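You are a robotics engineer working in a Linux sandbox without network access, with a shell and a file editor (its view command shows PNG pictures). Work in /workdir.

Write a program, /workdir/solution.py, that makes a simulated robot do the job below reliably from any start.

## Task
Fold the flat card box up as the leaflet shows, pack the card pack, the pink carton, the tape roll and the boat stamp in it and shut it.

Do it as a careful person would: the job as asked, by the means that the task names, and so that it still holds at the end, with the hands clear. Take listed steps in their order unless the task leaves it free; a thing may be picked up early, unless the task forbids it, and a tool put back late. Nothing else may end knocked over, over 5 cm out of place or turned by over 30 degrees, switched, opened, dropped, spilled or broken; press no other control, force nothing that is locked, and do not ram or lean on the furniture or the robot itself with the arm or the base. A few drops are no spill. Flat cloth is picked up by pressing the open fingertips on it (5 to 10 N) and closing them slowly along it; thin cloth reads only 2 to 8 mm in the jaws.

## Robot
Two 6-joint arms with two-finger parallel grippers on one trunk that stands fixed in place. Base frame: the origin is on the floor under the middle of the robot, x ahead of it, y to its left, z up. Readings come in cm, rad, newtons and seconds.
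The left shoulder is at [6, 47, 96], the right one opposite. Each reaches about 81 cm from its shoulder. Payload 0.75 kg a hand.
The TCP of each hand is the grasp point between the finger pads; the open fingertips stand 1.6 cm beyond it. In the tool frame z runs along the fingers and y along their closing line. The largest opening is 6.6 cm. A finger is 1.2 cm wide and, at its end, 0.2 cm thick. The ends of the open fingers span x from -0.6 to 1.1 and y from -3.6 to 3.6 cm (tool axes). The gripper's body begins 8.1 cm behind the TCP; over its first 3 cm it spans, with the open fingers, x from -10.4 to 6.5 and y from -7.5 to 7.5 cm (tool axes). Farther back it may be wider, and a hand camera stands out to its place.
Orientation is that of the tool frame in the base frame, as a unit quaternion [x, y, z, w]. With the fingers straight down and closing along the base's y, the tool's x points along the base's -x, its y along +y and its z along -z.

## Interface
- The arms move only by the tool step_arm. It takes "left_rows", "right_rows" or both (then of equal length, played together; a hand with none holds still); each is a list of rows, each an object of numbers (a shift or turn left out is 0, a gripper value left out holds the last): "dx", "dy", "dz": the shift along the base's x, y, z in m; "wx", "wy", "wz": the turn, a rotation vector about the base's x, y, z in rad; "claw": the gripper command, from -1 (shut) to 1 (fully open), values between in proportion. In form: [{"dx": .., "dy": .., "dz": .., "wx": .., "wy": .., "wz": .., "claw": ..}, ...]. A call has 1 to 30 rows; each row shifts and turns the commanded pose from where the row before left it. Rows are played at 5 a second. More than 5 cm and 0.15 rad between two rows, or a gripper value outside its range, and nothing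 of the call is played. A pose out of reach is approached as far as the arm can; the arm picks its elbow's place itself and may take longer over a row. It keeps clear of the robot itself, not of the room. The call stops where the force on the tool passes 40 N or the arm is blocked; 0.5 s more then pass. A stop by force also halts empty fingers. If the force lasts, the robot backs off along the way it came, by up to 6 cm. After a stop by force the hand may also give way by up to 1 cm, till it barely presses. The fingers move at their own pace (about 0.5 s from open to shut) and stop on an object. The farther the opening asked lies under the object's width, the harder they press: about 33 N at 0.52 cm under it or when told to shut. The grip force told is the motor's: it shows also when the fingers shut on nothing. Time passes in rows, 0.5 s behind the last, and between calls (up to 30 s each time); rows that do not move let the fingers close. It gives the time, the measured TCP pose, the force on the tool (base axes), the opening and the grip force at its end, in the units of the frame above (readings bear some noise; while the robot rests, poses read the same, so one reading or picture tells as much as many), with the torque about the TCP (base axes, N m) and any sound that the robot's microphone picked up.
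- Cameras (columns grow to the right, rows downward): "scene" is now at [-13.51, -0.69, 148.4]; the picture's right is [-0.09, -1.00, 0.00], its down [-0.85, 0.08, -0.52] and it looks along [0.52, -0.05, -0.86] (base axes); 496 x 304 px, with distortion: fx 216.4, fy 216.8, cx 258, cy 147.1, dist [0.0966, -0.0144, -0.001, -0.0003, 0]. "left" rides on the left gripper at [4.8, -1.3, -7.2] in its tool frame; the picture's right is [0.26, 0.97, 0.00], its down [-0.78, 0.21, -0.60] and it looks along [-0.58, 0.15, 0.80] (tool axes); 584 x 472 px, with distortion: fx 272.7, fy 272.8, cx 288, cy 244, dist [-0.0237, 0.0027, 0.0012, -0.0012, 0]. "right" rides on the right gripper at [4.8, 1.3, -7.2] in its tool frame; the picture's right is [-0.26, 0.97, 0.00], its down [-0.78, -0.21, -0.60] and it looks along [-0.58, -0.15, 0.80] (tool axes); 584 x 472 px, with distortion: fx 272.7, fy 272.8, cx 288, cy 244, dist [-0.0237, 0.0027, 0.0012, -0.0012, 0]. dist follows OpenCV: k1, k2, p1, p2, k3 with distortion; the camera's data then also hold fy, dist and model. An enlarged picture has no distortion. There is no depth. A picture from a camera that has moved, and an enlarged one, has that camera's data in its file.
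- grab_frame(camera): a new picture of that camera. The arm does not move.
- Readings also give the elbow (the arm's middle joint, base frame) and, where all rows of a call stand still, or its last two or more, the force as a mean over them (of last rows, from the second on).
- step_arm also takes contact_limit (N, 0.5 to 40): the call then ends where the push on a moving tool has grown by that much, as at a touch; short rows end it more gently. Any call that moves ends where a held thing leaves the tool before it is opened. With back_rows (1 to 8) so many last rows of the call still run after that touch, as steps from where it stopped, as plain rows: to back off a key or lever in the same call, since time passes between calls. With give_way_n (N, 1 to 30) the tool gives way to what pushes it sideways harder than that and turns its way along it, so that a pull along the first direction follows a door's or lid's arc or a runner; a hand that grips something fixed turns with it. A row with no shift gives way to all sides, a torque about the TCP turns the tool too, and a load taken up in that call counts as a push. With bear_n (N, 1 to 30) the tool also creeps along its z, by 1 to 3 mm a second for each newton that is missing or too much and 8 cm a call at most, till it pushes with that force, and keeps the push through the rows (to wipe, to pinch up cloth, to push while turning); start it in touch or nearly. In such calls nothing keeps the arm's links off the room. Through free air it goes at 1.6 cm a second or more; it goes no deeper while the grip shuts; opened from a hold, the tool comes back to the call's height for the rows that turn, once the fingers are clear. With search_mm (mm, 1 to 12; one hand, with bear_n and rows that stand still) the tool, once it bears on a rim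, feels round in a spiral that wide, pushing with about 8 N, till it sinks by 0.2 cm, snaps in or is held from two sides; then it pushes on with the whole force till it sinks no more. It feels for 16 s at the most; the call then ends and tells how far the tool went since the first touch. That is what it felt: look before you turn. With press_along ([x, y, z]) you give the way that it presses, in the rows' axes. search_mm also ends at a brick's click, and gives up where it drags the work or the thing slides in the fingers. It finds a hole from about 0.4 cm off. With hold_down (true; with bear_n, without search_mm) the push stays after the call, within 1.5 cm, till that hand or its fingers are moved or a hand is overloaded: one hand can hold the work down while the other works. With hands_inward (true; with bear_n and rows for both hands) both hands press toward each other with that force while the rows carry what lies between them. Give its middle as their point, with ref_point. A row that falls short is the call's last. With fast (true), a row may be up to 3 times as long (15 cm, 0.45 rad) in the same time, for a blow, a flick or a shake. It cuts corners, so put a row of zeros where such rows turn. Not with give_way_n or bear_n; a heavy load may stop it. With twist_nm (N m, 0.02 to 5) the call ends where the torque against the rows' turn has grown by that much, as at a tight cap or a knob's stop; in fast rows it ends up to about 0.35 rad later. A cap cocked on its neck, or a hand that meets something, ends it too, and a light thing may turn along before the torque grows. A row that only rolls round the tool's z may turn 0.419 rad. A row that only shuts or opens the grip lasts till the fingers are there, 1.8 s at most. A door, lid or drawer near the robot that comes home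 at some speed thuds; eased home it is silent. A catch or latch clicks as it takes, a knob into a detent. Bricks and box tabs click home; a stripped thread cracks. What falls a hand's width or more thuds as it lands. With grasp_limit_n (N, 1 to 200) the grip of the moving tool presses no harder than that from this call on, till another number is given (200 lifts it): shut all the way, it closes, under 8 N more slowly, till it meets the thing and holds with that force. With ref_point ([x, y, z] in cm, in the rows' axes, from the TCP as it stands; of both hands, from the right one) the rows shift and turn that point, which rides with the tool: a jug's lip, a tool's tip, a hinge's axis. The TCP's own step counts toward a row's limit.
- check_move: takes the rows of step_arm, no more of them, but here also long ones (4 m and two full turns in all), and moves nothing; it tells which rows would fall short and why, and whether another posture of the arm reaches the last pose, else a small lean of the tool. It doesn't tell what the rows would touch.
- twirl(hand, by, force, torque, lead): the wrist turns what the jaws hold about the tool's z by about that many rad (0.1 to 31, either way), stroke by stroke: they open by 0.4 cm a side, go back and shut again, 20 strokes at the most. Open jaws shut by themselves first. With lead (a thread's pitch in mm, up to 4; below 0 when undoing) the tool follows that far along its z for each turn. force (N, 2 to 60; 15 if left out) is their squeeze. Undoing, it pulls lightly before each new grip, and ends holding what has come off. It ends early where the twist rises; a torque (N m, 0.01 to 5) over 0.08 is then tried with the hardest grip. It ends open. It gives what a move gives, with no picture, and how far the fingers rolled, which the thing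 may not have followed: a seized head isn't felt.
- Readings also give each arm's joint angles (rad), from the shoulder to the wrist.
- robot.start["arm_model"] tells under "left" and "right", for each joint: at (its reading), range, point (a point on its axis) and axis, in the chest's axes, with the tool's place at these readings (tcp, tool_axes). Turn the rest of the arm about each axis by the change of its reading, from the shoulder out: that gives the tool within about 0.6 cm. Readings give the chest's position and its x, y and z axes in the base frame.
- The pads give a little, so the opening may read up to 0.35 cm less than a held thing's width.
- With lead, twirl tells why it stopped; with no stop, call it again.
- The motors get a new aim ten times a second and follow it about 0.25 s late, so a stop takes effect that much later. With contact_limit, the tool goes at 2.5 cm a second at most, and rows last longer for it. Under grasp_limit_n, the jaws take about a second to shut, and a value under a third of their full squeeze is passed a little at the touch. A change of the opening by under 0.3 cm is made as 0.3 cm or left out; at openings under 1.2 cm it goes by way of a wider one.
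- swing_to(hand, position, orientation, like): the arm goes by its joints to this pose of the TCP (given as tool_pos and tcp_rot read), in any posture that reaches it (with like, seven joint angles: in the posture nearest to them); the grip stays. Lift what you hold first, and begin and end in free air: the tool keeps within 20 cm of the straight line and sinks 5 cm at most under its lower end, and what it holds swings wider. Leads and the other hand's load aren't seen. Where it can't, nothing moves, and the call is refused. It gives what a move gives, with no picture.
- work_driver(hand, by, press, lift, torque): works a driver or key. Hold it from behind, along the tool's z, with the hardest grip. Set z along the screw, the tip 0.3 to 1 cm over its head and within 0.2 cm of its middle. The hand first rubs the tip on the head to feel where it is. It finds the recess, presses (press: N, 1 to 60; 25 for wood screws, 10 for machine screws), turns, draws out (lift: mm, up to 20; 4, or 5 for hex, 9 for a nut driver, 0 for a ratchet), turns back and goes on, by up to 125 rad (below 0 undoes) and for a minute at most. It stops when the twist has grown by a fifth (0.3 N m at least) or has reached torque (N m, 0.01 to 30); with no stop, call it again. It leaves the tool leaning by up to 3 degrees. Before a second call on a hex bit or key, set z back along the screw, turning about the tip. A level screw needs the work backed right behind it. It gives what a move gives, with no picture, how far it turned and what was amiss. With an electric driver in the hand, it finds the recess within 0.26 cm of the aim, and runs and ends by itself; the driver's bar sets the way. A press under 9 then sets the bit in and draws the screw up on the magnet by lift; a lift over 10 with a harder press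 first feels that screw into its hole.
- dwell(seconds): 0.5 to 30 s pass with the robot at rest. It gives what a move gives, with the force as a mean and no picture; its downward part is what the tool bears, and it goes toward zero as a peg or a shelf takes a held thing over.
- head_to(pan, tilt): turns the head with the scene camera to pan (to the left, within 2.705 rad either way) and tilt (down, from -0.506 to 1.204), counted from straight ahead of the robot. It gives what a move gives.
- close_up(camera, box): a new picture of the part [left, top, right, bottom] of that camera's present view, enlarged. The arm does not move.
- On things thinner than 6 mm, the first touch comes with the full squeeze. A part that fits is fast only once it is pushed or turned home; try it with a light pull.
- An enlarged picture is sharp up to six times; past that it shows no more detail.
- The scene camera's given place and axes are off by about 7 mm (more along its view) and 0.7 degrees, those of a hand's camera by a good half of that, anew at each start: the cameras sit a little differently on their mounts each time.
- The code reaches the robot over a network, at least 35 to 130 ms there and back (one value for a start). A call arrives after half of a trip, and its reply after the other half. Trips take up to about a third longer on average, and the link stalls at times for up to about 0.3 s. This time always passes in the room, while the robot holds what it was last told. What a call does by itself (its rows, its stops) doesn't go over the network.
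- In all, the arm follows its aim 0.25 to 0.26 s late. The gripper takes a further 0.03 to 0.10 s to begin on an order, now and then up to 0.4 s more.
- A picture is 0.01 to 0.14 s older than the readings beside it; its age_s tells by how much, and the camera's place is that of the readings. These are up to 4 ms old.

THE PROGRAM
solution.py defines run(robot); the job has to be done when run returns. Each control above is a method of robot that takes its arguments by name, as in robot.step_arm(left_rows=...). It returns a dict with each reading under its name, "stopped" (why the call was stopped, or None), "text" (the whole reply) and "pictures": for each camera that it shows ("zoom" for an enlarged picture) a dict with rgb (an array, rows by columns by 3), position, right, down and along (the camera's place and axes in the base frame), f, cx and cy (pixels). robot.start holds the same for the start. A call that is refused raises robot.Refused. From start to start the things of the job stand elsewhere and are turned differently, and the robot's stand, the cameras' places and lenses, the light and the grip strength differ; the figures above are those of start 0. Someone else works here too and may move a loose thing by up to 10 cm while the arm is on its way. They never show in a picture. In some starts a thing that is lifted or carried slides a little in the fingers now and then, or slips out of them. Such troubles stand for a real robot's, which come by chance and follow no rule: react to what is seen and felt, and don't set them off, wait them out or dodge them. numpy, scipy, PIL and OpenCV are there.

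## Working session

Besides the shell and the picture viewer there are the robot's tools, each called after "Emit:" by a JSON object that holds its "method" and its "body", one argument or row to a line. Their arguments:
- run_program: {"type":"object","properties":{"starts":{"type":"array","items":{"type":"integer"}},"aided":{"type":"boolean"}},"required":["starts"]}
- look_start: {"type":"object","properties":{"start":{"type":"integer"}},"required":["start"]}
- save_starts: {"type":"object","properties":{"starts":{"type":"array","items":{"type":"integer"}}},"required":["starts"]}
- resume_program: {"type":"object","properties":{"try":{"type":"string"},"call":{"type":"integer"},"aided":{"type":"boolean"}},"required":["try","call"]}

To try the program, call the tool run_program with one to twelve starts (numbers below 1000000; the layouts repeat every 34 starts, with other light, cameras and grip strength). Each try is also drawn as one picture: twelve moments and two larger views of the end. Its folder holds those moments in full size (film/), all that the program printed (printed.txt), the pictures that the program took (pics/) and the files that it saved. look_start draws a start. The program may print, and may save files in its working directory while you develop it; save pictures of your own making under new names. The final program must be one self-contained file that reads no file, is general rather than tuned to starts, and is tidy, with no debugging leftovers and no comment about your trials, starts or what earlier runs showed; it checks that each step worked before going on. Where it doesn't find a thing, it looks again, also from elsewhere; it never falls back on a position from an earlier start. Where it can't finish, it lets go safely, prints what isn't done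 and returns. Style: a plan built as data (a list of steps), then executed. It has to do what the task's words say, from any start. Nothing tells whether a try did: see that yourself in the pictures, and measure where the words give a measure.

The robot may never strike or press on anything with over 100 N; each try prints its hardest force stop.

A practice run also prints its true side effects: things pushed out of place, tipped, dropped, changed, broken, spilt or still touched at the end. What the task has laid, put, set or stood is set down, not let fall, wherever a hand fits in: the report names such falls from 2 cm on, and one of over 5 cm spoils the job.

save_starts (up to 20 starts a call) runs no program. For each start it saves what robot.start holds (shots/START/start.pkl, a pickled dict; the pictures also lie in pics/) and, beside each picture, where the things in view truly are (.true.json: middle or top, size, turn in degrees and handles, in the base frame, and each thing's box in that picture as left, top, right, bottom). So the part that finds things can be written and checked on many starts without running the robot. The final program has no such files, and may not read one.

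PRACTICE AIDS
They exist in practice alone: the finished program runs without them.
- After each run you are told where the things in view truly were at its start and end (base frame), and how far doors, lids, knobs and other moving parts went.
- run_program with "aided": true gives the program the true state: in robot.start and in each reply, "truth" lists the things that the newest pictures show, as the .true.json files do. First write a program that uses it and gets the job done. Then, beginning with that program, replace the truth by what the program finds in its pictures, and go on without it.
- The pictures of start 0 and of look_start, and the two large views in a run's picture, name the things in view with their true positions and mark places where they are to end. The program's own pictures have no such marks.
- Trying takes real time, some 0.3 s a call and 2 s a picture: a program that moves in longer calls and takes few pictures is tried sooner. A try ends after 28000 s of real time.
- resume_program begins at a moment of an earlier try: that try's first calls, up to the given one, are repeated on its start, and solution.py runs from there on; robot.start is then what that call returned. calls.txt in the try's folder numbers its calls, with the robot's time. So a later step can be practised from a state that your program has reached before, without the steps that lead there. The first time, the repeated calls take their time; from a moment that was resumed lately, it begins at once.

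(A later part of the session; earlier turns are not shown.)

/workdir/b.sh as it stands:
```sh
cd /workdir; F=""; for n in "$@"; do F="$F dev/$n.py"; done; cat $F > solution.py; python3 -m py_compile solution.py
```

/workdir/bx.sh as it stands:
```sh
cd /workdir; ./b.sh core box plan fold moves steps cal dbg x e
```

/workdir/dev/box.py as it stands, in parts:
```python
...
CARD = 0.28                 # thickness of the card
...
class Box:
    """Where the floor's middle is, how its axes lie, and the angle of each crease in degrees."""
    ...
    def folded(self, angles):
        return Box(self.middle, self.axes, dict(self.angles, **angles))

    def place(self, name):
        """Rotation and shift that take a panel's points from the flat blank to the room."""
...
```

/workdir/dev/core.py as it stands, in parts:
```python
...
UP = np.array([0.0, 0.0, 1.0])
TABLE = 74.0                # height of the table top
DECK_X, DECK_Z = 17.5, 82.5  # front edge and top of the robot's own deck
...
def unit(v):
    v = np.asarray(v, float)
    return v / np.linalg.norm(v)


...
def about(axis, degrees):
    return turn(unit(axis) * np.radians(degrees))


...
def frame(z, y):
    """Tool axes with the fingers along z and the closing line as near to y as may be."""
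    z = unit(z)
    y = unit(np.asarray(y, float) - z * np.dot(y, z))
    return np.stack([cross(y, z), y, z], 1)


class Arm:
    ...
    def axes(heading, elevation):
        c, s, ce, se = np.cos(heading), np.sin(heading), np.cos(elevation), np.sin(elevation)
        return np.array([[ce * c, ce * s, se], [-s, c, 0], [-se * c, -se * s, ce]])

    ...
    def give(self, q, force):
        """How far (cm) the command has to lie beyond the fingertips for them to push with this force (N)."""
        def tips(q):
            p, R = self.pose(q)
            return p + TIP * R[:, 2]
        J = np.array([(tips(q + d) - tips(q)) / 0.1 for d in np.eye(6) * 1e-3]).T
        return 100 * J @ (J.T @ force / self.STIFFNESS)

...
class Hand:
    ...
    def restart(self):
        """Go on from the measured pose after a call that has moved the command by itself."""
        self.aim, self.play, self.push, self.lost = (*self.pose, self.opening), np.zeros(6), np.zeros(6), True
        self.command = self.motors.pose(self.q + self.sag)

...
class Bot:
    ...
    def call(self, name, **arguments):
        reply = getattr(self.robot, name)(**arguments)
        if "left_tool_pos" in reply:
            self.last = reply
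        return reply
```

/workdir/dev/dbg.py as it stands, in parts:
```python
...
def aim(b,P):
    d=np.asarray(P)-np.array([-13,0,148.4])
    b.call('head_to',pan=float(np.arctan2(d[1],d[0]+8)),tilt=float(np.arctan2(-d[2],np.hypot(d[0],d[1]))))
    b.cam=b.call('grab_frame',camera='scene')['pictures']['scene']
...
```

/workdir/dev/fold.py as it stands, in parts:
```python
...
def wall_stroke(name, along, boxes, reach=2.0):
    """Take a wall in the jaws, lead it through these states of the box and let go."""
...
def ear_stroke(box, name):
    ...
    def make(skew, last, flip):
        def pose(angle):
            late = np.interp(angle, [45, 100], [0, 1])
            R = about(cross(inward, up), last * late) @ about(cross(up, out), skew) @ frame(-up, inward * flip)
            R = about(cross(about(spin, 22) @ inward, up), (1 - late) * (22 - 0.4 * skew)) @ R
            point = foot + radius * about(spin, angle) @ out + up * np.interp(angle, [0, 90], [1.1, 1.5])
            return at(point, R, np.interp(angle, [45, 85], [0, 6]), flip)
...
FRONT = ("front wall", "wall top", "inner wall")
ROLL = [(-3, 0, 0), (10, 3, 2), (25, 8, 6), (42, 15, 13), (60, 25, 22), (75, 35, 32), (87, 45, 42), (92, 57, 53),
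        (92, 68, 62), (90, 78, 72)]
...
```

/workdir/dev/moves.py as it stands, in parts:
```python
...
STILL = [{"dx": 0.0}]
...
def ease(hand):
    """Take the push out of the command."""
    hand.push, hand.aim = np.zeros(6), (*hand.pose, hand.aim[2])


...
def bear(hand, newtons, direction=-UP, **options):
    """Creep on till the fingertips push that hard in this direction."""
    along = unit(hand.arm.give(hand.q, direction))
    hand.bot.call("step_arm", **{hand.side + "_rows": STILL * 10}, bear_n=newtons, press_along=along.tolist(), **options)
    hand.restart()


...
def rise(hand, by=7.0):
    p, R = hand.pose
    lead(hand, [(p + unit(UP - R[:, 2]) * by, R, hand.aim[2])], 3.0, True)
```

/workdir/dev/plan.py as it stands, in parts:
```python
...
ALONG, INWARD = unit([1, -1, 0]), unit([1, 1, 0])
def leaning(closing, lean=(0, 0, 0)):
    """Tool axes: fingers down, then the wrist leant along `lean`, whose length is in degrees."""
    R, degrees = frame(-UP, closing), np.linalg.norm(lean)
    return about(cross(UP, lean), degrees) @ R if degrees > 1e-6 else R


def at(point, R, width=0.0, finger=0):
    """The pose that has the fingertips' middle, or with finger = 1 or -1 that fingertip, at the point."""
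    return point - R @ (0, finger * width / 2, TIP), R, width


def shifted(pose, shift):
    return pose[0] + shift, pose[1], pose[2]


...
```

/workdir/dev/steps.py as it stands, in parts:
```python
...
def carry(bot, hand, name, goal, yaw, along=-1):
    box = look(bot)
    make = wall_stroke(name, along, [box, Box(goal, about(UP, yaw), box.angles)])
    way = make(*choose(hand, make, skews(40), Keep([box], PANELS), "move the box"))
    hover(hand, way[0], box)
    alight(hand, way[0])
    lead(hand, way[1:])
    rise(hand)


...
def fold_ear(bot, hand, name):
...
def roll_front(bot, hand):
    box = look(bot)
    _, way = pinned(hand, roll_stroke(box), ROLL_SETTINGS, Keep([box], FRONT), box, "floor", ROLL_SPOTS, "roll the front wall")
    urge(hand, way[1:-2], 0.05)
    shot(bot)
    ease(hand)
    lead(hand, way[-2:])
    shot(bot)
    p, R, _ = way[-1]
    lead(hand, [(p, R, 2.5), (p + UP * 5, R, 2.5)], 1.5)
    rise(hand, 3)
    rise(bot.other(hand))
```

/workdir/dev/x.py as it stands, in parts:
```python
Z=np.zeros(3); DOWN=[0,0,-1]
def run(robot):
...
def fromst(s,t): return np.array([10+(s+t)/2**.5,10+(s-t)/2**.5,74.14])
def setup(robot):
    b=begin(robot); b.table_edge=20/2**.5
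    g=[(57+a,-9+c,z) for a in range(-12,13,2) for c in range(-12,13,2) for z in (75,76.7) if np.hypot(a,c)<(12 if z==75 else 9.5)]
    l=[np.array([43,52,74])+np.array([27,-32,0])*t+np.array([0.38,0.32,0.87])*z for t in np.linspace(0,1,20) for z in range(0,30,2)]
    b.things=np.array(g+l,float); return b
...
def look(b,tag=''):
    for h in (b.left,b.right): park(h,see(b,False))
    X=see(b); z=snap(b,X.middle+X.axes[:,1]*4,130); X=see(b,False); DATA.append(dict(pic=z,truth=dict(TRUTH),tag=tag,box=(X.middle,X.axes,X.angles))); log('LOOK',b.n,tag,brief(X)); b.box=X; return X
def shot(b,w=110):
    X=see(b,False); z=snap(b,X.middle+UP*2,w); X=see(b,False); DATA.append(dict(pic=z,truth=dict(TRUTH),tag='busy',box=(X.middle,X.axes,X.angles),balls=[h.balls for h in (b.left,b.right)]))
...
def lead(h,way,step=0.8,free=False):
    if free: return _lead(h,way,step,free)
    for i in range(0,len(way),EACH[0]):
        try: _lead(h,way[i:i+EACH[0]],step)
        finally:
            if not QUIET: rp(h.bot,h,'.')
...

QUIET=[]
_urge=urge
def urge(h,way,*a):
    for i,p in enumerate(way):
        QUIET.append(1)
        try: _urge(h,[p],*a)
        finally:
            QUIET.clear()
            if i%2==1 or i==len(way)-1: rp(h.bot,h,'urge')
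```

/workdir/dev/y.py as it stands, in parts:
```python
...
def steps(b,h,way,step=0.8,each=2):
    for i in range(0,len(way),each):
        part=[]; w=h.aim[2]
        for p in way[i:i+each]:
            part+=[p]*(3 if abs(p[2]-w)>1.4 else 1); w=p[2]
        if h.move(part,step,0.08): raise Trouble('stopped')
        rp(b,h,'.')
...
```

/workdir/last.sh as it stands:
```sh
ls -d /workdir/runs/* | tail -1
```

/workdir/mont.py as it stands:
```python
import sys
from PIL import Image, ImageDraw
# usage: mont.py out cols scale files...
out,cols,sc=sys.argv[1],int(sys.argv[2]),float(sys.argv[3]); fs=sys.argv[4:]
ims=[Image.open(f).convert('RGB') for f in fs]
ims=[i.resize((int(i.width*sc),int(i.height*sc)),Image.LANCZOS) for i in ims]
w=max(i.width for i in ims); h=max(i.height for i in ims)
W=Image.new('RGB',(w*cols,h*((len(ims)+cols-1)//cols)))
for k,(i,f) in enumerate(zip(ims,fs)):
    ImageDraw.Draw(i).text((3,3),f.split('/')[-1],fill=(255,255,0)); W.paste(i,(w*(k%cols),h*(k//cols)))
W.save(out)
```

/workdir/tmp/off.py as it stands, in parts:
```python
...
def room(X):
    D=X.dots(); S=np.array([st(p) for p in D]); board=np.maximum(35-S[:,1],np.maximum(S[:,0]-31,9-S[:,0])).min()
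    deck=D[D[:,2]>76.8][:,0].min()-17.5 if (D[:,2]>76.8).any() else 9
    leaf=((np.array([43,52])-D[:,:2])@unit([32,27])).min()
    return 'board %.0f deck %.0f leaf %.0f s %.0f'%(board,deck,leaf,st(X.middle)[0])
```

Emit:
{"method": "resume_program", "body": {
  "try": "038_start1",
  "call": 126,
  "aided": true
}}

```text
start 1: the program ran to its end; ended at 467 s after 156 calls; force stops 1, the hardest at 48 N; side effects: order box is still touched; picture: runs/039_start1/film.png
truly, at the start (base frame, cm): flat card box middle [37.4, 11.7, 74.1], turned -44.0 degrees; card pack middle [59.2, -4.0, 75.7], turned -43.0 degrees; flat card box inside top [37.5, 11.8, 74.3], turned -44.0 degrees; pink carton middle [65.4, -10.5, 75.7], turned -54.0 degrees; tape roll middle [52.0, -10.2, 75.7], turned 133.0 degrees; boat stamp middle [57.8, -16.4, 75.7], turned -37.0 degrees; flat card box right front ear middle [38.8, -2.3, 74.1], turned to -0.0 degrees (shut 90.0, open 0.0); flat card box left front ear middle [23.4, 12.8, 74.1], turned to -0.0 degrees (shut 90.0, open 0.0); flat card box front wall middle [31.3, 5.4, 74.1], turned to -0.0 degrees (shut 90.0, open 0.0); flat card box wall top middle [29.5, 3.6, 74.1], turned to -0.0 degrees (shut 90.0, open 0.0); flat card box inner wall middle [27.8, 1.9, 74.1], turned to 0.0 degrees (shut 90.0, open 0.0); flat card box left side middle [29.7, 19.3, 74.1], turned to 0.0 degrees (shut 90.0, open 0.0); flat card box left back ear middle [35.8, 25.5, 74.1], turned to 0.0 degrees (shut 90.0, open 0.0); flat card box right side middle [45.2, 4.2, 74.1], turned to 0.0 degrees (shut 90.0, open 0.0); flat card box back wall middle [43.6, 18.0, 74.1], turned to -0.0 degrees (shut 90.0, open 0.0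); goods board middle [58.0, -10.0, 74.4], turned -47.0 degrees
truly, at the end (base frame, cm): flat card box middle [34.4, 10.2, 74.1], turned 26.0 degrees; card pack middle [59.2, -4.0, 75.7], turned -43.0 degrees; flat card box inside top [34.3, 10.4, 74.3], turned 26.0 degrees; pink carton middle [65.4, -10.5, 75.7], turned -54.0 degrees; tape roll middle [52.0, -10.2, 75.7], turned 133.0 degrees; boat stamp middle [57.8, -16.4, 75.7], turned -37.0 degrees; flat card box left front ear middle [28.0, -1.8, 76.0], turned to -48.5 degrees (shut 90.0, open 0.0); flat card box right back ear middle [37.5, 18.8, 76.6], turned to 89.9 degrees (shut 90.0, open 0.0); flat card box right side middle [42.5, 14.1, 76.3], turned to 81.5 degrees (shut 90.0, open 0.0); flat card box back wall middle [30.6, 18.2, 74.2], turned to 0.1 degrees (shut 90.0, open 0.0); flat card box left side middle [26.3, 6.4, 76.3], turned to 83.2 degrees (shut 90.0, open 0.0); flat card box right front ear middle [42.8, 7.3, 76.7], turned to 90.8 degrees (shut 90.0, open 0.0); flat card box left back ear middle [25.8, 13.1, 76.6], turned to 91.6 degrees (shut 90.0, open 0.0); flat card box front wall middle [38.2, 2.3, 74.2], turned to 0.2 degrees (shut 90.0, open 0.0); flat card box lid middle [27.0, 25.7, 74.2], turned to -0.1 degrees (shut 90.0, open 0.0); flat card box wall top middle [39.3, 0.0, 74.2], turned to 0.1 degrees (shut 90.0, open 0.0)
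truly, parts that move: flat card box right front ear turns from 90 (shut) to 0 (open) degrees: -0 at the start, -39.6 to 172 on the way, 90.8 at the end; flat card box left front ear turns from 90 (shut) to 0 (open) degrees: -0 at the start, -103 to 0.1 on the way, -48.5 at the end; flat card box front wall turns from 90 (shut) to 0 (open) degrees: -0 at the start, -1.2 to 1.1 on the way, 0.2 at the end; flat card box wall top turns from 90 (shut) to 0 (open) degrees: -0 at the start, -1.6 to 1.4 on the way, 0.1 at the end; flat card box inner wall turns from 90 (shut) to 0 (open) degrees: 0 at the start, -1.5 to 0.7 on the way, 0.2 at the end; flat card box left side turns from 90 (shut) to 0 (open) degrees: 0 at the start, -0.1 to 154.5 on the way, 83.2 at the end; flat card box left back ear turns from 90 (shut) to 0 (open) degrees: 0 at the start, -55.5 to 172 on the way, 91.6 at the end; flat card box right side turns from 90 (shut) to 0 (open) degrees: 0 at the start, 0 to 150.2 on the way, 81.5 at the end
```

```bash
cd /workdir; cat $(./last.sh)/log.txt | cut -c1-200; tail -5 $(./last.sh)/printed.txt
```

```text
LOOK 5  [14.5  19.02] yaw -50 z 74.2 tilt 0 rs:82 rfe:-22 ls:18
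   chose fold the left side [0.35 0.1  0.  ] ((0, 30, 25, 30, 1), (3, -4, 15, 225, 45))
   13 bear r [ 3.1 -4.1  0.2] err [0. 0. 0.] w 0.0 18.9 [ 0.  0. 23.] [14.51 19.01] yaw -50 z 74.1 tilt 0 rs:82 rfe:-22 rbe:-22 ls:18
   18 urge l [-10.4  -0.1   1.4] err [-0.1  0.  -0. ] w 4.01 0.2 [-6. -1.  2.] [14.54 18.98] yaw -50 z 74.1 tilt 0 rs:82 rfe:-22 rbe:-22 ls:18
   20 urge l [-9.7 -0.1  2.7] err [-0.2  0.  -0.2] w 4.09 2.3 [-6.  2. -6.] [14.54 18.98] yaw -50 z 74.1 tilt 0 rs:82 rfe:-22 rbe:-22 ls:38
   22 urge l [-8.4 -0.1  3.9] err [-0.1 -0.  -0.2] w 4.09 1.9 [ -2.   0. -10.] [14.55 18.96] yaw -50 z 74.1 tilt 0 rs:82 rfe:-22 rbe:-22 ls:63
   24 urge l [-6.9 -0.2  4.5] err [ 0.  -0.1  0.1] w 4.09 1.9 [-9.  1.  1.] [14.57 18.98] yaw -50 z 74.1 tilt 0 rs:82 rfe:-22 rbe:-22 ls:89
   26 urge l [-5.4 -0.2  4.2] err [ 0.1 -0.1  0.1] w 4.05 1.7 [-10.  -0.   4.] [14.58 18.96] yaw -50 z 74.1 tilt 0 rs:82 rfe:-22 rbe:-22 ls:113
   28 urge l [-4.3 -0.2  3.5] err [ 0.1 -0.1  0.1] w 4.05 2.1 [-6.  0.  6.] [14.58 18.96] yaw -50 z 74.1 tilt 0 rs:82 rfe:-22 rbe:-22 ls:135
   29 bear l [-3.8 -0.1  2.6] err [0. 0. 0.] w 3.78 0.0 [ 2. -1. 20.] [14.58 18.96] yaw -50 z 74.1 tilt 0 rs:82 rfe:-22 rbe:-22 ls:154 lfe:-52 lbe:-52
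LOOK 36  [13.06 19.37] yaw -50 z 74.2 tilt 0 rs:82 rfe:-22 rbe:-22 ls:81 lfe:-30 lbe:-30
   chose fold the right front ear [0.   0.05 0.  ] ((0, 0, 1), (-5, 10, 0, 0, 135))
   43 bear l [-5.4 10.1  0.1] err [0. 0. 0.] w 0.0 18.4 [ 1.  1. 28.] [13.05 19.36] yaw -50 z 74.1 tilt 0 rs:82 rfe:-22 rbe:-22 ls:81 lfe:-30 lbe:-30
   47 urge r [ 10.6 -10.4   1.3] err [ 0.2 -0.   0.1] w 0.0 18.6 [-0.  9. -5.] [13.07 19.37] yaw -50 z 74.1 tilt 0 rs:82 rfe:-10 rbe:-22 ls:81 lfe:-30 lbe:-30
   49 urge r [  8.3 -10.7   1.4] err [0.  0.  0.2] w 0.0 18.5 [ 1. -5.  1.] [13.07 19.37] yaw -50 z 74.1 tilt 0 rs:85 rfe:17 rbe:-22 ls:81 lfe:-30 lbe:-30
   52 urge r [  6.1 -10.3   1.2] err [-0.2 -0.2  0.1] w 0.0 18.5 [ 2. -8.  1.] [13.07 19.37] yaw -50 z 74.2 tilt 1 rs:93 rfe:41 rbe:-22 ls:81 lfe:-30 lbe:-30
   54 urge r [ 5.7 -8.5  1.2] err [-0.3 -0.1  0.1] w 2.39 0.3 [ 1. -8.  3.] [13.05 19.36] yaw -50 z 74.1 tilt 0 rs:92 rfe:73 rbe:-22 ls:81 lfe:-30 lbe:-30
   56 urge r [ 7.2 -6.4  1.3] err [-0.  0. -0.] w 6.05 0.6 [ 2. -9.  2.] [13.05 19.36] yaw -50 z 74.1 tilt 0 rs:90 rfe:102 rbe:-22 ls:81 lfe:-30 lbe:-30
   58 urge r [ 7.8 -4.4  1.6] err [ 0.1 -0.   0. ] w 6.03 0.1 [  2. -11.   2.] [13.05 19.36] yaw -50 z 74.1 tilt 0 rs:88 rfe:125 rbe:-22 ls:81 lfe:-30 lbe:-30
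   59 urge r [ 8.3 -3.5  1.4] err [-0.  -0.  -0.1] w 6.03 0.4 [  3. -10.   2.] [13.05 19.36] yaw -50 z 74.1 tilt 0 rs:87 rfe:136 rbe:-22 ls:81 lfe:-30 lbe:-30
   60 . r [ 8.5 -3.7  1.5] err [ 0.2 -0.3 -0.1] w 0.63 24.0 [ 1. -5.  1.] [13.07 19.4 ] yaw -50 z 74.1 tilt 0 rs:91 rfe:172 rbe:-22 ls:81 lfe:-30 lbe:-30
   62 . r [ 8.4 -3.6  6.6] err [ 0.  -0.2 -0.1] w 2.02 0.0 [-0.  2. -5.] [13.07 19.4 ] yaw -50 z 74.1 tilt 0 rs:82 rfe:93 rbe:-22 ls:80 lfe:-30 lbe:-30
LOOK 68  [13.29 18.95] yaw -49 z 74.2 tilt 0 rs:82 rfe:91 rbe:-22 ls:80 lfe:-30 lbe:-30
   chose fold the left back ear [0.14 0.05 0.  ] ((10, 0, 1), (5, -10, 0, 0, 0))
   76 bear r [  5.2 -10.3   0.3] err [0. 0. 0.] w 0.0 18.2 [ 1. -0. 23.] [13.28 18.94] yaw -49 z 74.1 tilt 0 rs:82 rfe:91 rbe:-22 ls:80 lfe:-30 lbe:-30
   83 urge l [-10.7   9.8   1.2] err [-0.1  0.1  0. ] w 0.0 18.9 [-5. -1.  2.] [13.28 18.94] yaw -49 z 74.1 tilt 0 rs:82 rfe:91 rbe:-22 ls:80 lfe:-30 lbe:-14
   85 urge l [-8.7 10.3  1.2] err [-0.1  0.1  0. ] w 0.0 19.0 [-6. -1.  2.] [13.28 18.94] yaw -49 z 74.1 tilt 0 rs:82 rfe:91 rbe:-22 ls:81 lfe:-30 lbe:12
   87 urge l [-6.8  9.8  1.2] err [-0.   0.1  0. ] w 0.0 18.6 [-6. -1.  2.] [13.29 18.95] yaw -49 z 74.2 tilt 0 rs:82 rfe:91 rbe:-22 ls:81 lfe:-30 lbe:41
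   89 urge l [-6.2  8.6  1.3] err [0.1 0.2 0.1] w 1.93 0.1 [-5.  0.  3.] [13.29 18.95] yaw -49 z 74.1 tilt 0 rs:82 rfe:91 rbe:-22 ls:82 lfe:-30 lbe:68
   92 urge l [-7.5  6.8  1.4] err [0.2 0.2 0.1] w 6.05 0.4 [1. 0. 3.] [13.22 18.88] yaw -49 z 74.1 tilt 0 rs:82 rfe:91 rbe:-22 ls:80 lfe:-30 lbe:92
   95 urge l [-8.3  5.1  1.3] err [-0.2  0.3 -0.2] w 6.05 0.0 [ 8.  1. -5.] [13.22 18.88] yaw -49 z 74.2 tilt 0 rs:82 rfe:91 rbe:-22 ls:80 lfe:-30 lbe:116
   97 urge l [-8.7  4.3  1.5] err [-0.1  0.4 -0.1] w 6.05 0.0 [ 8.  1. -5.] [13.22 18.88] yaw -49 z 74.1 tilt 0 rs:82 rfe:91 rbe:-22 ls:80 lfe:-30 lbe:129
   98 . l [-8.5  4.5  1.7] err [-0.1  1.1  0. ] w 0.53 23.9 [-9.  2.  4.] [13.25 18.99] yaw -49 z 74.1 tilt 0 rs:82 rfe:91 rbe:-22 ls:86 lfe:-32 lbe:172
   100 . l [-8.4  4.2  6.5] err [ 0.   0.9 -0.1] w 2.02 0.0 [ 1.  1. -6.] [13.28 19.02] yaw -49 z 74.2 tilt 0 rs:82 rfe:91 rbe:-22 ls:80 lfe:-30 lbe:93
LOOK 106  [12.73 19.37] yaw -50 z 74.2 tilt 0 rs:82 rfe:91 rbe:-22 ls:80 lfe:-30 lbe:92
   chose move the box [0.17 0.   0.  ] ((0, 1), None)
   110 . l [-9.  -0.1  2.2] err [-0.3 -0.1  0.4] w 0.21 24.0 [1. 7. 4.] [18.03 17.21] yaw 28 z 74.3 tilt 1 rs:82 rfe:91 rbe:-22 ls:82 lfe:-103 lbe:92
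   111 . l [-9.1 -0.4  6.6] err [ 0.1  0.2 -0.2] w 2.02 0.0 [-0. -0. -6.] [17.75 16.81] yaw 26 z 74.2 tilt 1 rs:82 rfe:91 rbe:-22 ls:82 lfe:-53 lbe:92
LOOK 115  [17.75 16.81] yaw 26 z 74.2 tilt 1 rs:82 rfe:91 rbe:-22 ls:82 lfe:-53 lbe:92
   chose fold the right back ear [0.   0.05 0.  ] ((0, 0, -1), (-5, -14, 0, 0, 0))
   120 bear r [ -5.1 -14.2   0.2] err [0. 0. 0.] w 0.0 19.1 [ 4.  1. 23.] [17.72 16.79] yaw 26 z 74.2 tilt 0 rs:82 rfe:91 rbe:-22 ls:83 lfe:-52 lbe:92
   127 urge l [10.  10.1  1. ] err [0.1 0.  0. ] w 0.0 18.0 [ 6. -6. -5.] [17.74 16.78] yaw 26 z 74.2 tilt 0 rs:82 rfe:91 rbe:-7 ls:83 lfe:-52 lbe:92
   129 urge l [ 8.  10.2  1. ] err [ 0.1 -0.   0. ] w 0.0 18.1 [ 5. -6. -5.] [17.74 16.78] yaw 26 z 74.2 tilt 0 rs:87 rfe:91 rbe:19 ls:83 lfe:-52 lbe:92
   131 urge l [6.2 9.4 1.2] err [0.1 0.1 0. ] w 0.0 18.9 [ 5. -4. -5.] [17.74 16.78] yaw 26 z 74.2 tilt 0 rs:91 rfe:91 rbe:47 ls:83 lfe:-52 lbe:92
   133 urge l [6.9 7.6 0.9] err [ 0.  -0.1 -0.1] w 3.76 0.6 [-3.  6.  3.] [17.7  16.75] yaw 26 z 74.2 tilt 0 rs:90 rfe:91 rbe:84 ls:83 lfe:-52 lbe:92
   135 urge l [8.  5.8 1.4] err [ 0.2  0.2 -0. ] w 6.05 0.1 [-3.  7.  2.] [17.7  16.75] yaw 26 z 74.2 tilt 0 rs:88 rfe:91 rbe:110 ls:83 lfe:-52 lbe:92
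   137 urge l [8.7 3.9 1.4] err [-0.   0.1 -0. ] w 6.05 0.5 [-3.  8.  3.] [17.69 16.76] yaw 26 z 74.2 tilt 0 rs:86 rfe:91 rbe:134 ls:83 lfe:-52 lbe:92
   138 . l [8.4 3.5 1.6] err [0.1 0.1 0.1] w 0.61 24.5 [-4.  9.  3.] [17.78 16.79] yaw 26 z 74.2 tilt 0 rs:90 rfe:91 rbe:172 ls:83 lfe:-51 lbe:92
   140 . l [8.4 3.5 6.4] err [ 0.1  0.2 -0.2] w 1.99 0.0 [ 0. -1. -5.] [17.75 16.76] yaw 26 z 74.2 tilt 0 rs:82 rfe:91 rbe:102 ls:83 lfe:-51 lbe:92
LOOK 146  [16.96 17.11] yaw 26 z 74.2 tilt 0 rs:82 rfe:91 rbe:91 ls:83 lfe:-49 lbe:92
   chose fold the left front ear [0.55 0.   0.  ] ((30, 0, 1), (4, 3, 0, 0, 45))
   153 bear l [3.9 3.6 0.1] err [0. 0. 0.] w 0.0 19.5 [-0. -4. 27.] [16.97 17.08] yaw 25 z 74.1 tilt 0 rs:82 rfe:91 rbe:90 ls:83 lfe:-49 lbe:92
STOP stopped in row 2 (right hand): the force on the tool passed its limit at 48 N (the readings are from after the
end 156
TROUBLE the right hand was stopped
```

```bash
cd /workdir; python3 - <<'EOF'
s=open('/workdir/dev/fold.py').read()
a=s.index("            late = np.interp(angle, [45, 100]"); z=s.index("            point = foot + radius")
s=s[:a]+'''            late, F = np.interp(angle, [45, 100], [0, 1]), about(spin, np.clip(angle, -50, 25))
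            R = leaning(inward * flip, (1 - late) * F @ (skew * out - 23 * inward) + late * (skew * out - last * inward))
'''+s[z:]
open('/workdir/dev/fold.py','w').write(s)
s=open('/workdir/dev/moves.py').read()
s=s.replace('''    along = unit(hand.arm.give(hand.q, direction))
    hand.bot.call("step_arm", **{hand.side + "_rows": STILL * 10}, bear_n=newtons, press_along=along.tolist(), **options)
    hand.restart()
''','''    beyond = hand.arm.give(hand.q, direction * (newtons + 3))
    hand.bot.call("step_arm", **{hand.side + "_rows": STILL * 10}, bear_n=newtons, press_along=unit(beyond).tolist(), **options)
    hand.restart()
    hand.command = (hand.command[0] + beyond, hand.command[1])
''')
s=s.replace('''    lead(hand, [(p + unit(UP - R[:, 2]) * by, R, hand.aim[2])], 3.0, True)''','''    lead(hand, [(p + unit(UP - R[:, 2]) * d, R, hand.aim[2]) for d in (0.1, 0.5, 1.2, by)], 3.0, True)''')
open('/workdir/dev/moves.py','w').write(s)
s=open('/workdir/dev/plan.py').read()
s+='''

def leeway(bot, box):
    """How far (cm) the box is from the deck, from the other things, and from tipping off the table."""
    dots = box.dots()
    raised = dots[dots[:, 2] > TABLE + 2.6]
    return min(raised[:, 0].min(initial=99) - DECK_X - 0.3, cdist(dots, bot.things).min() - 0.5,
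               box.middle @ INWARD - bot.table_edge - 4)


def fitted_in(bot, box):
    """The box shifted as little as will give it room."""
    shifts = sorted((np.array([x, y, 0.0]) for x in range(-5, 6) for y in range(-5, 8)), key=np.linalg.norm)
    best, least = None, np.inf
    for shift in shifts:
        if np.linalg.norm(shift) >= least:
            break
        moved = Box(box.middle + shift, box.axes, box.angles)
        cost = np.linalg.norm(shift) + 8 * max(0, 1.0 - leeway(bot, moved))
        if cost < least:
            best, least = moved, cost
    return best


def passage(bot, box, middle, yaw):
    """States of the box on a clear way over the table to that place."""
    count = int(max(abs(yaw - box.yaw) / 12, np.linalg.norm(middle - box.middle) / 4)) + 1
    return [box] + [fitted_in(bot, Box(box.middle + (middle - box.middle) * t, about(UP, box.yaw + (yaw - box.yaw) * t), box.angles))
                    for t in np.arange(1, count + 1) / count]
'''
open('/workdir/dev/plan.py','w').write(s)
s=open('/workdir/dev/steps.py').read()
s=s.replace("wall_stroke(name, along, [box, Box(goal, about(UP, yaw), box.angles)])","wall_stroke(name, along, passage(bot, box, goal, yaw))")
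open('/workdir/dev/steps.py','w').write(s)
s=open('/workdir/dev/x.py').read()
a=s.index("    g=[(57+a"); z=s.index("    l=[np.array([43,52")
s=s[:a]+'''    T=BOARD.get(globals().get('START',1)); c,R=np.array(T[:2]+(0,)),about(UP,T[2])
    g=[c+R@(u,v,z) for u in np.linspace(-8.5,8.5,13) for v in np.linspace(-9.5,9.5,14) for z in (74.9,76.6) if z<75 or (abs(u)<7.5 and abs(v)<8.5)]
'''+s[z:]
s=s.replace("Z=np.zeros(3);","BOARD={1:(58,-10,-47)}\nZ=np.zeros(3);",1)
open('/workdir/dev/x.py','w').write(s)
EOF
cat > dev/e.py <<'EOF'
START=1
def P(x,y): return np.array([x,y,74.14])
def job(b):
    L,H=b.left,b.right
    carry(b,L,'left side',P(35,11),32,0)
    fold_ear(b,H,'left front ear')
    fold_ear(b,L,'right back ear')
    carry(b,L,'left side',fromst(10.5,23.5),-22,0)
    roll_front(b,H)
    look(b)
EOF
./bx.sh; sed -n 230,233p runs/039_start1/calls.txt
```

```text
230 376.5 s step_arm
231 376.6 s grab_frame
232 376.8 s close_up
233 381.4 s step_arm
```

Emit:
{"method": "resume_program", "body": {
  "try": "039_start1",
  "call": 231,
  "aided": true
}}

```text
start 1: the program ran to its end; ended at 578 s after 123 calls; force stops 1, the hardest at 40 N; side effects: order box is still touched; order box inner is still touched; picture: runs/040_start1/film.png
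truly, at the start (base frame, cm): flat card box middle [37.4, 11.7, 74.1], turned -44.0 degrees; card pack middle [59.2, -4.0, 75.7], turned -43.0 degrees; flat card box inside top [37.5, 11.8, 74.3], turned -44.0 degrees; pink carton middle [65.4, -10.5, 75.7], turned -54.0 degrees; tape roll middle [52.0, -10.2, 75.7], turned 133.0 degrees; boat stamp middle [57.8, -16.4, 75.7], turned -37.0 degrees; flat card box right front ear middle [38.8, -2.3, 74.1], turned to -0.0 degrees (shut 90.0, open 0.0); flat card box left front ear middle [23.4, 12.8, 74.1], turned to -0.0 degrees (shut 90.0, open 0.0); flat card box front wall middle [31.3, 5.4, 74.1], turned to -0.0 degrees (shut 90.0, open 0.0); flat card box wall top middle [29.5, 3.6, 74.1], turned to -0.0 degrees (shut 90.0, open 0.0); flat card box inner wall middle [27.8, 1.9, 74.1], turned to 0.0 degrees (shut 90.0, open 0.0); flat card box left side middle [29.7, 19.3, 74.1], turned to 0.0 degrees (shut 90.0, open 0.0); flat card box left back ear middle [35.8, 25.5, 74.1], turned to 0.0 degrees (shut 90.0, open 0.0); flat card box right side middle [45.2, 4.2, 74.1], turned to 0.0 degrees (shut 90.0, open 0.0); flat card box back wall middle [43.6, 18.0, 74.1], turned to -0.0 degrees (shut 90.0, open 0.0); goods board middle [58.0, -10.0, 74.4], turned -47.0 degrees
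truly, at the end (base frame, cm): flat card box middle [35.0, 2.1, 74.1], turned -17.0 degrees; card pack middle [59.2, -4.0, 75.7], turned -43.0 degrees; flat card box inside top [35.1, 2.3, 74.3], turned -17.0 degrees; pink carton middle [65.4, -10.5, 75.7], turned -54.0 degrees; tape roll middle [52.0, -10.2, 75.7], turned 133.0 degrees; boat stamp middle [57.8, -16.4, 75.7], turned -37.0 degrees; flat card box wall top middle [33.3, -3.6, 78.6], turned to 57.8 degrees (shut 90.0, open 0.0); flat card box inner wall middle [34.0, -1.3, 79.0], turned to 20.2 degrees (shut 90.0, open 0.0); flat card box front wall middle [33.1, -4.1, 76.3], turned to 94.4 degrees (shut 90.0, open 0.0); flat card box back wall middle [37.6, 10.6, 74.2], turned to 0.2 degrees (shut 90.0, open 0.0); flat card box left back ear middle [30.5, 10.1, 76.7], turned to 91.5 degrees (shut 90.0, open 0.0); flat card box right back ear middle [43.2, 6.2, 76.7], turned to 91.1 degrees (shut 90.0, open 0.0); flat card box left front ear middle [27.1, -0.7, 76.7], turned to 119.7 degrees (shut 90.0, open 0.0); flat card box right front ear middle [40.2, -4.4, 76.6], turned to 125.8 degrees (shut 90.0, open 0.0); flat card box left side middle [26.4, 4.8, 76.3], turned to 79.9 degrees (shut 90.0, open 0.0); flat card box right side middle [43.6, -0.5, 76.3], turned to 80.4 degrees (shut 90.0, open 0.0)
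truly, parts that move: flat card box right front ear turns from 90 (shut) to 0 (open) degrees: -0 at the start, -22.1 to 172 on the way, 125.8 at the end; flat card box left front ear turns from 90 (shut) to 0 (open) degrees: -0 at the start, -41.5 to 172 on the way, 119.7 at the end; flat card box front wall turns from 90 (shut) to 0 (open) degrees: -0 at the start, -0.4 to 95.2 on the way, 94.4 at the end; flat card box wall top turns from 90 (shut) to 0 (open) degrees: -0 at the start, -0.4 to 57.8 on the way, 57.8 at the end; flat card box inner wall turns from 90 (shut) to 0 (open) degrees: 0 at the start, -0.1 to 21.7 on the way, 20.2 at the end; flat card box left side turns from 90 (shut) to 0 (open) degrees: 0 at the start, 0 to 154.5 on the way, 79.9 at the end; flat card box left back ear turns from 90 (shut) to 0 (open) degrees: 0 at the start, -55.5 to 172 on the way, 91.5 at the end; flat card box right side turns from 90 (shut) to 0 (open) degrees: 0 at the start, 0 to 93.3 on the way, 80.4 at the end
```

```bash
cd /workdir; cat $(./last.sh)/log.txt | cut -c1-200; tail -5 $(./last.sh)/printed.txt
```

```text
LOOK 5  [12.73 19.37] yaw -50 z 74.2 tilt 0 rs:82 rfe:91 ls:80 lbe:92
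   chose move the box [0.86 0.   0.  ] ((0, 1), None)
   9 . l [-8.9 -0.   2.2] err [-0.1  0.1  0.2] w 0.21 23.1 [-6.  3.  5.] [14.18 19.56] yaw -40 z 74.1 tilt 0 rs:82 rfe:91 ls:80 lfe:-28 lbe:92
   10 . l [-9.1 -0.1  2.2] err [0.4 0.3 0.2] w 0.21 23.6 [-1.  6.  4.] [16.28 18.31] yaw -6 z 74.1 tilt 0 rs:82 rfe:91 ls:79 lfe:-31 lbe:92
   11 . l [-9.1 -0.1  2.2] err [-0.   0.1  0.3] w 0.21 24.0 [1. 8. 5.] [18.46 17.04] yaw 31 z 74.2 tilt 1 rs:82 rfe:91 ls:80 lfe:-42 lbe:92
   12 . l [-9.8  0.2  6.7] err [ 0.2  0.3 -0.2] w 1.99 0.1 [-1. -1. -5.] [18.43 17.01] yaw 31 z 74.1 tilt 0 rs:82 rfe:91 ls:80 lfe:-31 lbe:92
LOOK 16  [18.41 17.02] yaw 31 z 74.1 tilt 0 rs:82 rfe:91 rbe:-22 ls:80 lfe:-31 lbe:92
   chose fold the left front ear [0.68 0.05 0.  ] ((-10, 0, 1), (5, 10, 0, 0, 45))
   21 bear l [ 5.  10.3  0. ] err [0. 0. 0.] w 0.0 17.4 [ 0. -0. 29.] [18.43 17.01] yaw 31 z 74.2 tilt 0 rs:82 rfe:91 rbe:-22 ls:80 lfe:-31 lbe:92
   28 urge r [-10.8 -10.    1.3] err [0.  0.2 0.2] w 0.0 17.6 [ 9.  8. -5.] [18.44 17.03] yaw 31 z 74.1 tilt 0 rs:82 rfe:91 rbe:-22 ls:80 lfe:-13 lbe:92
   30 urge r [ -8.8 -10.9   1.1] err [-0.1 -0.1  0. ] w 0.0 17.9 [ 8.  6. -6.] [18.44 17.03] yaw 31 z 74.2 tilt 0 rs:82 rfe:91 rbe:-22 ls:91 lfe:4 lbe:92
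   32 urge r [ -6.7 -10.2   1.2] err [-0.1  0.1 -0. ] w 0.0 17.7 [ 7.  4. -5.] [18.44 17.03] yaw 31 z 74.2 tilt 0 rs:82 rfe:91 rbe:-22 ls:92 lfe:41 lbe:92
   35 urge r [-5.6 -8.9  1.2] err [ 0.3 -0.2  0.1] w 1.87 1.1 [-8. -6.  2.] [18.44 17.03] yaw 31 z 74.1 tilt 0 rs:82 rfe:91 rbe:-22 ls:91 lfe:77 lbe:92
   37 urge r [-7.3 -6.5  1.1] err [-0.   0.1 -0. ] w 5.98 0.9 [-10.  -7.   3.] [18.44 17.03] yaw 31 z 74.1 tilt 0 rs:82 rfe:91 rbe:-22 ls:89 lfe:110 lbe:92
   39 urge r [-7.8 -4.3  1.4] err [-0.1  0.2 -0.1] w 5.98 0.2 [-10.  -8.   1.] [18.44 17.03] yaw 31 z 74.1 tilt 0 rs:82 rfe:91 rbe:-22 ls:86 lfe:130 lbe:92
   40 urge r [-8.3 -3.6  1.4] err [-0.  -0.1 -0.1] w 5.98 0.5 [-13. -10.   2.] [18.44 17.03] yaw 31 z 74.1 tilt 0 rs:82 rfe:91 rbe:-22 ls:84 lfe:139 lbe:92
   41 . r [-8.5 -3.5  1.5] err [-0.1 -0.1 -0.1] w 0.73 24.1 [-1. -1.  2.] [18.44 17.03] yaw 31 z 74.1 tilt 0 rs:82 rfe:91 rbe:-22 ls:91 lfe:172 lbe:92
   43 . r [-8.6 -3.3  6.3] err [-0.2  0.  -0.3] w 2.04 0.0 [ 3.  2. -5.] [18.44 17.03] yaw 31 z 74.1 tilt 0 rs:82 rfe:91 rbe:-22 ls:80 lfe:104 lbe:92
LOOK 50  [18.44 16.9 ] yaw 31 z 74.2 tilt 0 rs:82 rfe:91 rbe:-22 ls:80 lfe:92 lbe:92
   chose fold the right back ear [0.   0.06 0.  ] ((0, 0, -1), (-5, -14, 0, 0, 0))
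   58 bear r [ -5.2 -14.2   0.2] err [0. 0. 0.] w 0.0 19.0 [ 3.  1. 24.] [18.44 16.91] yaw 31 z 74.2 tilt 0 rs:82 rfe:91 rbe:-22 ls:80 lfe:92 lbe:92
   62 urge l [10.  10.   1.2] err [ 0.  -0.   0.1] w 0.0 19.0 [ 4. -7. -5.] [18.45 16.9 ] yaw 31 z 74.2 tilt 0 rs:82 rfe:91 rbe:-9 ls:80 lfe:92 lbe:92
   64 urge l [ 7.9 10.1  1.2] err [-0.  -0.1  0.1] w 0.0 19.0 [ 5. -7. -4.] [18.45 16.9 ] yaw 31 z 74.2 tilt 0 rs:90 rfe:91 rbe:17 ls:80 lfe:92 lbe:92
   66 urge l [6.2 9.4 1.3] err [0.1 0.1 0. ] w 0.0 18.8 [ 4. -2. -4.] [18.45 16.9 ] yaw 31 z 74.2 tilt 0 rs:92 rfe:91 rbe:44 ls:80 lfe:92 lbe:92
   71 urge l [6.5 7.9 0.6] err [ 0.1 -0.  -0.4] w 3.76 0.2 [-3.  6.  3.] [18.65 17.1 ] yaw 30 z 74.2 tilt 0 rs:89 rfe:91 rbe:81 ls:80 lfe:92 lbe:92
   73 urge l [7.5 5.8 1.4] err [ 0.1  0.  -0.1] w 6.03 0.0 [-1.  7.  2.] [18.67 17.08] yaw 30 z 74.2 tilt 0 rs:87 rfe:91 rbe:107 ls:80 lfe:92 lbe:92
   75 urge l [8.3 4.  1.5] err [-0.1 -0.  -0. ] w 6.03 0.2 [-3.  8.  3.] [18.67 17.08] yaw 30 z 74.2 tilt 0 rs:85 rfe:91 rbe:130 ls:80 lfe:92 lbe:92
   76 . l [8.4 3.4 1.6] err [ 0.3 -0.1 -0. ] w 0.63 24.0 [0. 5. 2.] [18.61 17.  ] yaw 30 z 74.1 tilt 0 rs:91 rfe:91 rbe:172 ls:80 lfe:92 lbe:92
   78 . l [8.1 3.4 6.5] err [-0.1  0.  -0.1] w 2.02 0.2 [ 1.  0. -5.] [18.57 16.98] yaw 31 z 74.2 tilt 0 rs:84 rfe:91 rbe:102 ls:80 lfe:92 lbe:92
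LOOK 84  [18.55 17.01] yaw 31 z 74.2 tilt 0 rs:83 rfe:91 rbe:91 ls:80 lfe:92 lbe:92
   chose move the box [0.85 0.   0.  ] ((0, 1), None)
   88 . l [-9.  -0.2  1.9] err [ 0.3 -0.1 -0. ] w 0.21 24.2 [  0. -10.  -3.] [17.29 18.27] yaw 21 z 74.2 tilt 0 rs:83 rfe:91 rbe:91 ls:79 lfe:92 lbe:92
   89 . l [-9.  -0.2  2. ] err [ 0.3 -0.   0. ] w 0.21 24.0 [ 3. -6. -3.] [12.56 22.23] yaw -10 z 74.1 tilt 0 rs:83 rfe:91 rbe:91 ls:80 lfe:92 lbe:92
   90 . l [-10.   -0.1   6.6] err [ 0.   0.2 -0.3] w 1.99 0.2 [ 3. -2. -5.] [11.44 23.21] yaw -18 z 74.1 tilt 0 rs:83 rfe:91 rbe:91 ls:79 lfe:92 lbe:92
LOOK 95  [11.42 23.2 ] yaw -18 z 74.1 tilt 0 rs:83 rfe:91 rbe:91 ls:79 lfe:92 lbe:92
   chose roll the front wall [0.11 0.33 0.31] ((0, 30, 0, 10, 1), (0, 3.5, 30, 90, 225))
   104 bear l [-0.5  3.7  0.2] err [0. 0. 0.] w 0.0 18.0 [ 2.  1. 23.] [11.46 23.19] yaw -18 z 74.1 tilt 0 rs:83 rfe:91 rbe:91 ls:79 lfe:92 lbe:92
   113 urge r [ -0.7 -14.9   0.9] err [0.2 0.3 0.6] w 0.0 18.4 [  1. -10.   4.] [11.98 23.24] yaw -17 z 74.1 tilt 0 fw:11 wt:11 iw:10 rs:83 rfe:91 rbe:91 ls:79 lfe:91 lbe:92
   116 urge r [ -0.9 -12.    5.3] err [-0.1 -0.2 -0.3] w 0.0 18.8 [ 1. -9.  4.] [11.99 23.22] yaw -17 z 74.1 tilt 0 fw:40 wt:24 iw:11 rs:83 rfe:91 rbe:91 ls:79 lfe:91 lbe:92
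   120 urge r [-0.5 -7.1  6.9] err [-0.1 -0.1  0.2] w 2.35 0.1 [ -6. -11.   4.] [11.98 23.24] yaw -17 z 74.1 tilt 0 fw:91 wt:18 iw:6 rs:83 rfe:99 rbe:91 ls:79 lfe:95 lbe:92
STOP stopped in row 1 (right hand): the force on the tool passed its limit at 40 N (the readings are from after the
   123 urge r [-0.5 -6.6  5.1] err [0. 0. 0.] w 5.9 0.0 [2. 3. 4.] [12.15 23.26] yaw -17 z 74.1 tilt 0 fw:94 wt:58 iw:20 rs:80 rfe:126 rbe:91 ls:80 lfe:120 lbe:92
end 123
TROUBLE the right hand was stopped
```

```bash
cd /workdir; ls runs/040_start1/film runs/040_start1/pics | grep png | tr '\n' ' '; python3 mont.py tmp/a.png 2 1.0 $(ls runs/040_start1/film/*.png | tail -2) $(ls runs/040_start1/pics/*zoom.png | tail -2)
```

```text
00_222s.png 01_247s.png 02_280s.png 03_332s.png 04_371s.png 05_377s.png 06_378s.png 07_404s.png 08_450s.png 09_509s.png 10_536s.png 11_578s.png 272_scene.png 273_scene.png 275_scene.png 276_scene.png 277_zoom.png 288_scene.png 289_zoom.png 316_zoom.png 324_scene.png 325_zoom.png 353_zoom.png 360_scene.png 361_zoom.png 371_scene.png 372_zoom.png 
```

View /workdir/tmp/a.png

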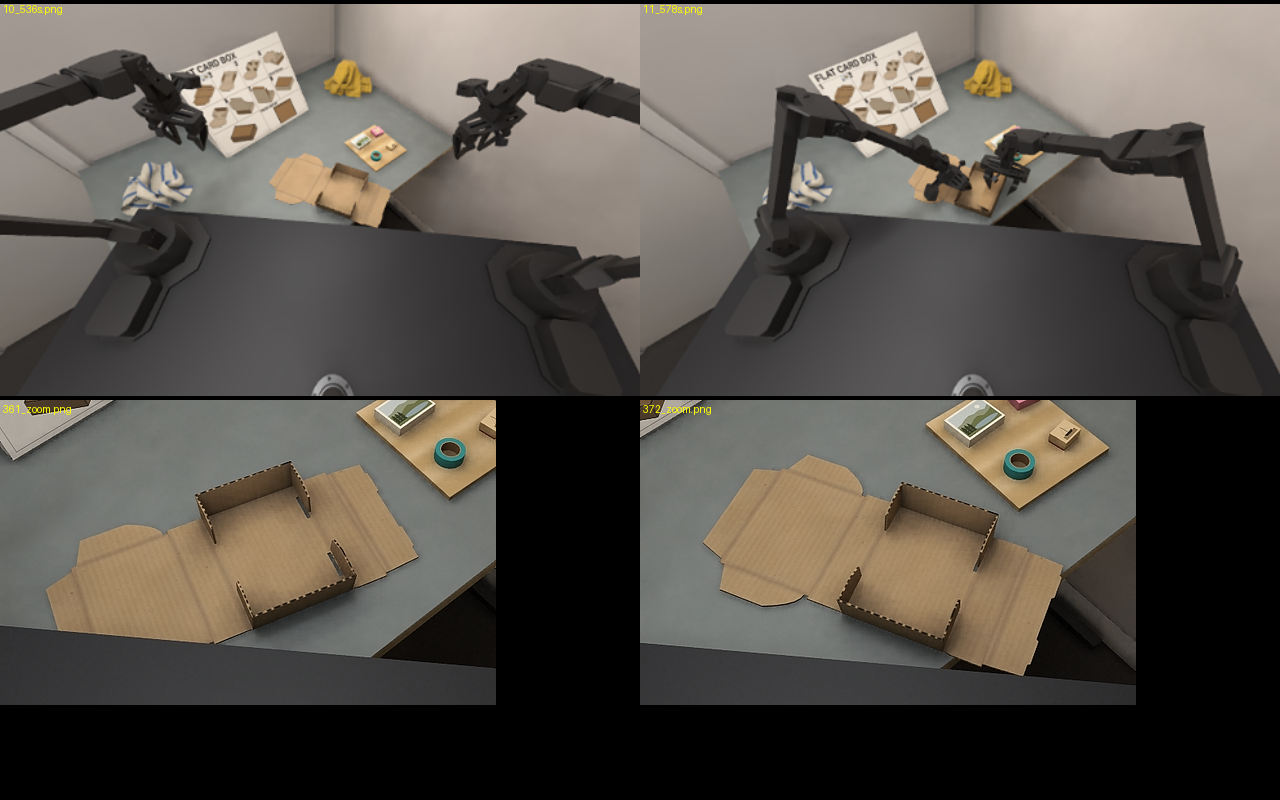

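```bash
cd /workdir; python3 - <<'EOF'
s=open('/workdir/dev/fold.py').read()
a=s.index("ROLL = [")
s=s[:a]+'''ROLL = [(-3, 0, 0), (10, 5, 3), (25, 12, 6), (42, 20, 10), (62, 22, 10), (80, 22, 8), (91, 26, 10), (92, 38, 14), (91, 50, 20),
        (84, 58, 30), (80, 64, 42), (81, 70, 52), (83, 75, 62), (86, 79, 72), (88, 82, 81)]


def roll_stroke(box):
    """One finger lifts the front wall and rolls its inner part over; then the jaws pinch the two together."""
    U, V, W = box.axes.T

    def make(u, first, last, skew, flip):
        def pose(angles):
            total, bent = sum(angles), box.folded(dict(zip(FRONT, angles)))
            lean = np.interp(total, [30, 120, 190], [first, last, 0])
            R = about(U, lean) @ about(V, skew) @ frame(-W, V * flip)
            point = bent.point("inner wall", u, -15.85, -CARD / 2)
            point += 1.8 * R[:, 2] if total < 90 - lean else np.interp(total, [100, 150], [1.3, 0.8]) * bent.place("inner wall")[0][:, 1]
            return at(point, R, np.interp(total, [120, 170, 200, 220, 237, 251], [0, 5.8, 5.8, 4.2, 3.0, 2.1]), flip)
        poses = [pose(angles) for angles in ROLL]
        return [shifted(poses[0], -V * 3)] + poses + [at(box.point("floor", u, -6.3, 1.0), poses[-1][1], 0.0)]
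    return make
'''
open('/workdir/dev/fold.py','w').write(s)
s=open('/workdir/dev/steps.py').read()
s=s.replace("""    urge(hand, way[1:-2], 0.05)
    shot(bot)
    ease(hand)
    lead(hand, way[-2:])""","""    urge(hand, way[1:-1], 0.04)
    shot(bot)
    ease(hand)
    lead(hand, way[-1:])""")
open('/workdir/dev/steps.py','w').write(s)
s=open('/workdir/dev/x.py').read()
s=s.replace("if i%2==1 or i==len(way)-1: rp","if i%SKIP[0]==SKIP[0]-1 or i==len(way)-1: rp").replace("QUIET=[]","QUIET=[]; SKIP=[2]")
open('/workdir/dev/x.py','w').write(s)
EOF
cat > dev/e.py <<'EOF'
START=1
def P(x,y): return np.array([x,y,74.14])
def job(b):
    L,H=b.left,b.right; SKIP[0]=1
    roll_front(b,H)
    look(b)
EOF
./bx.sh; sed -n 370,372p runs/040_start1/calls.txt
```

```text
(no output)
```

Emit:
{"method": "resume_program", "body": {
  "try": "040_start1",
  "call": 371,
  "aided": true
}}

```text
refused: call: 1 to 354 in that try
```

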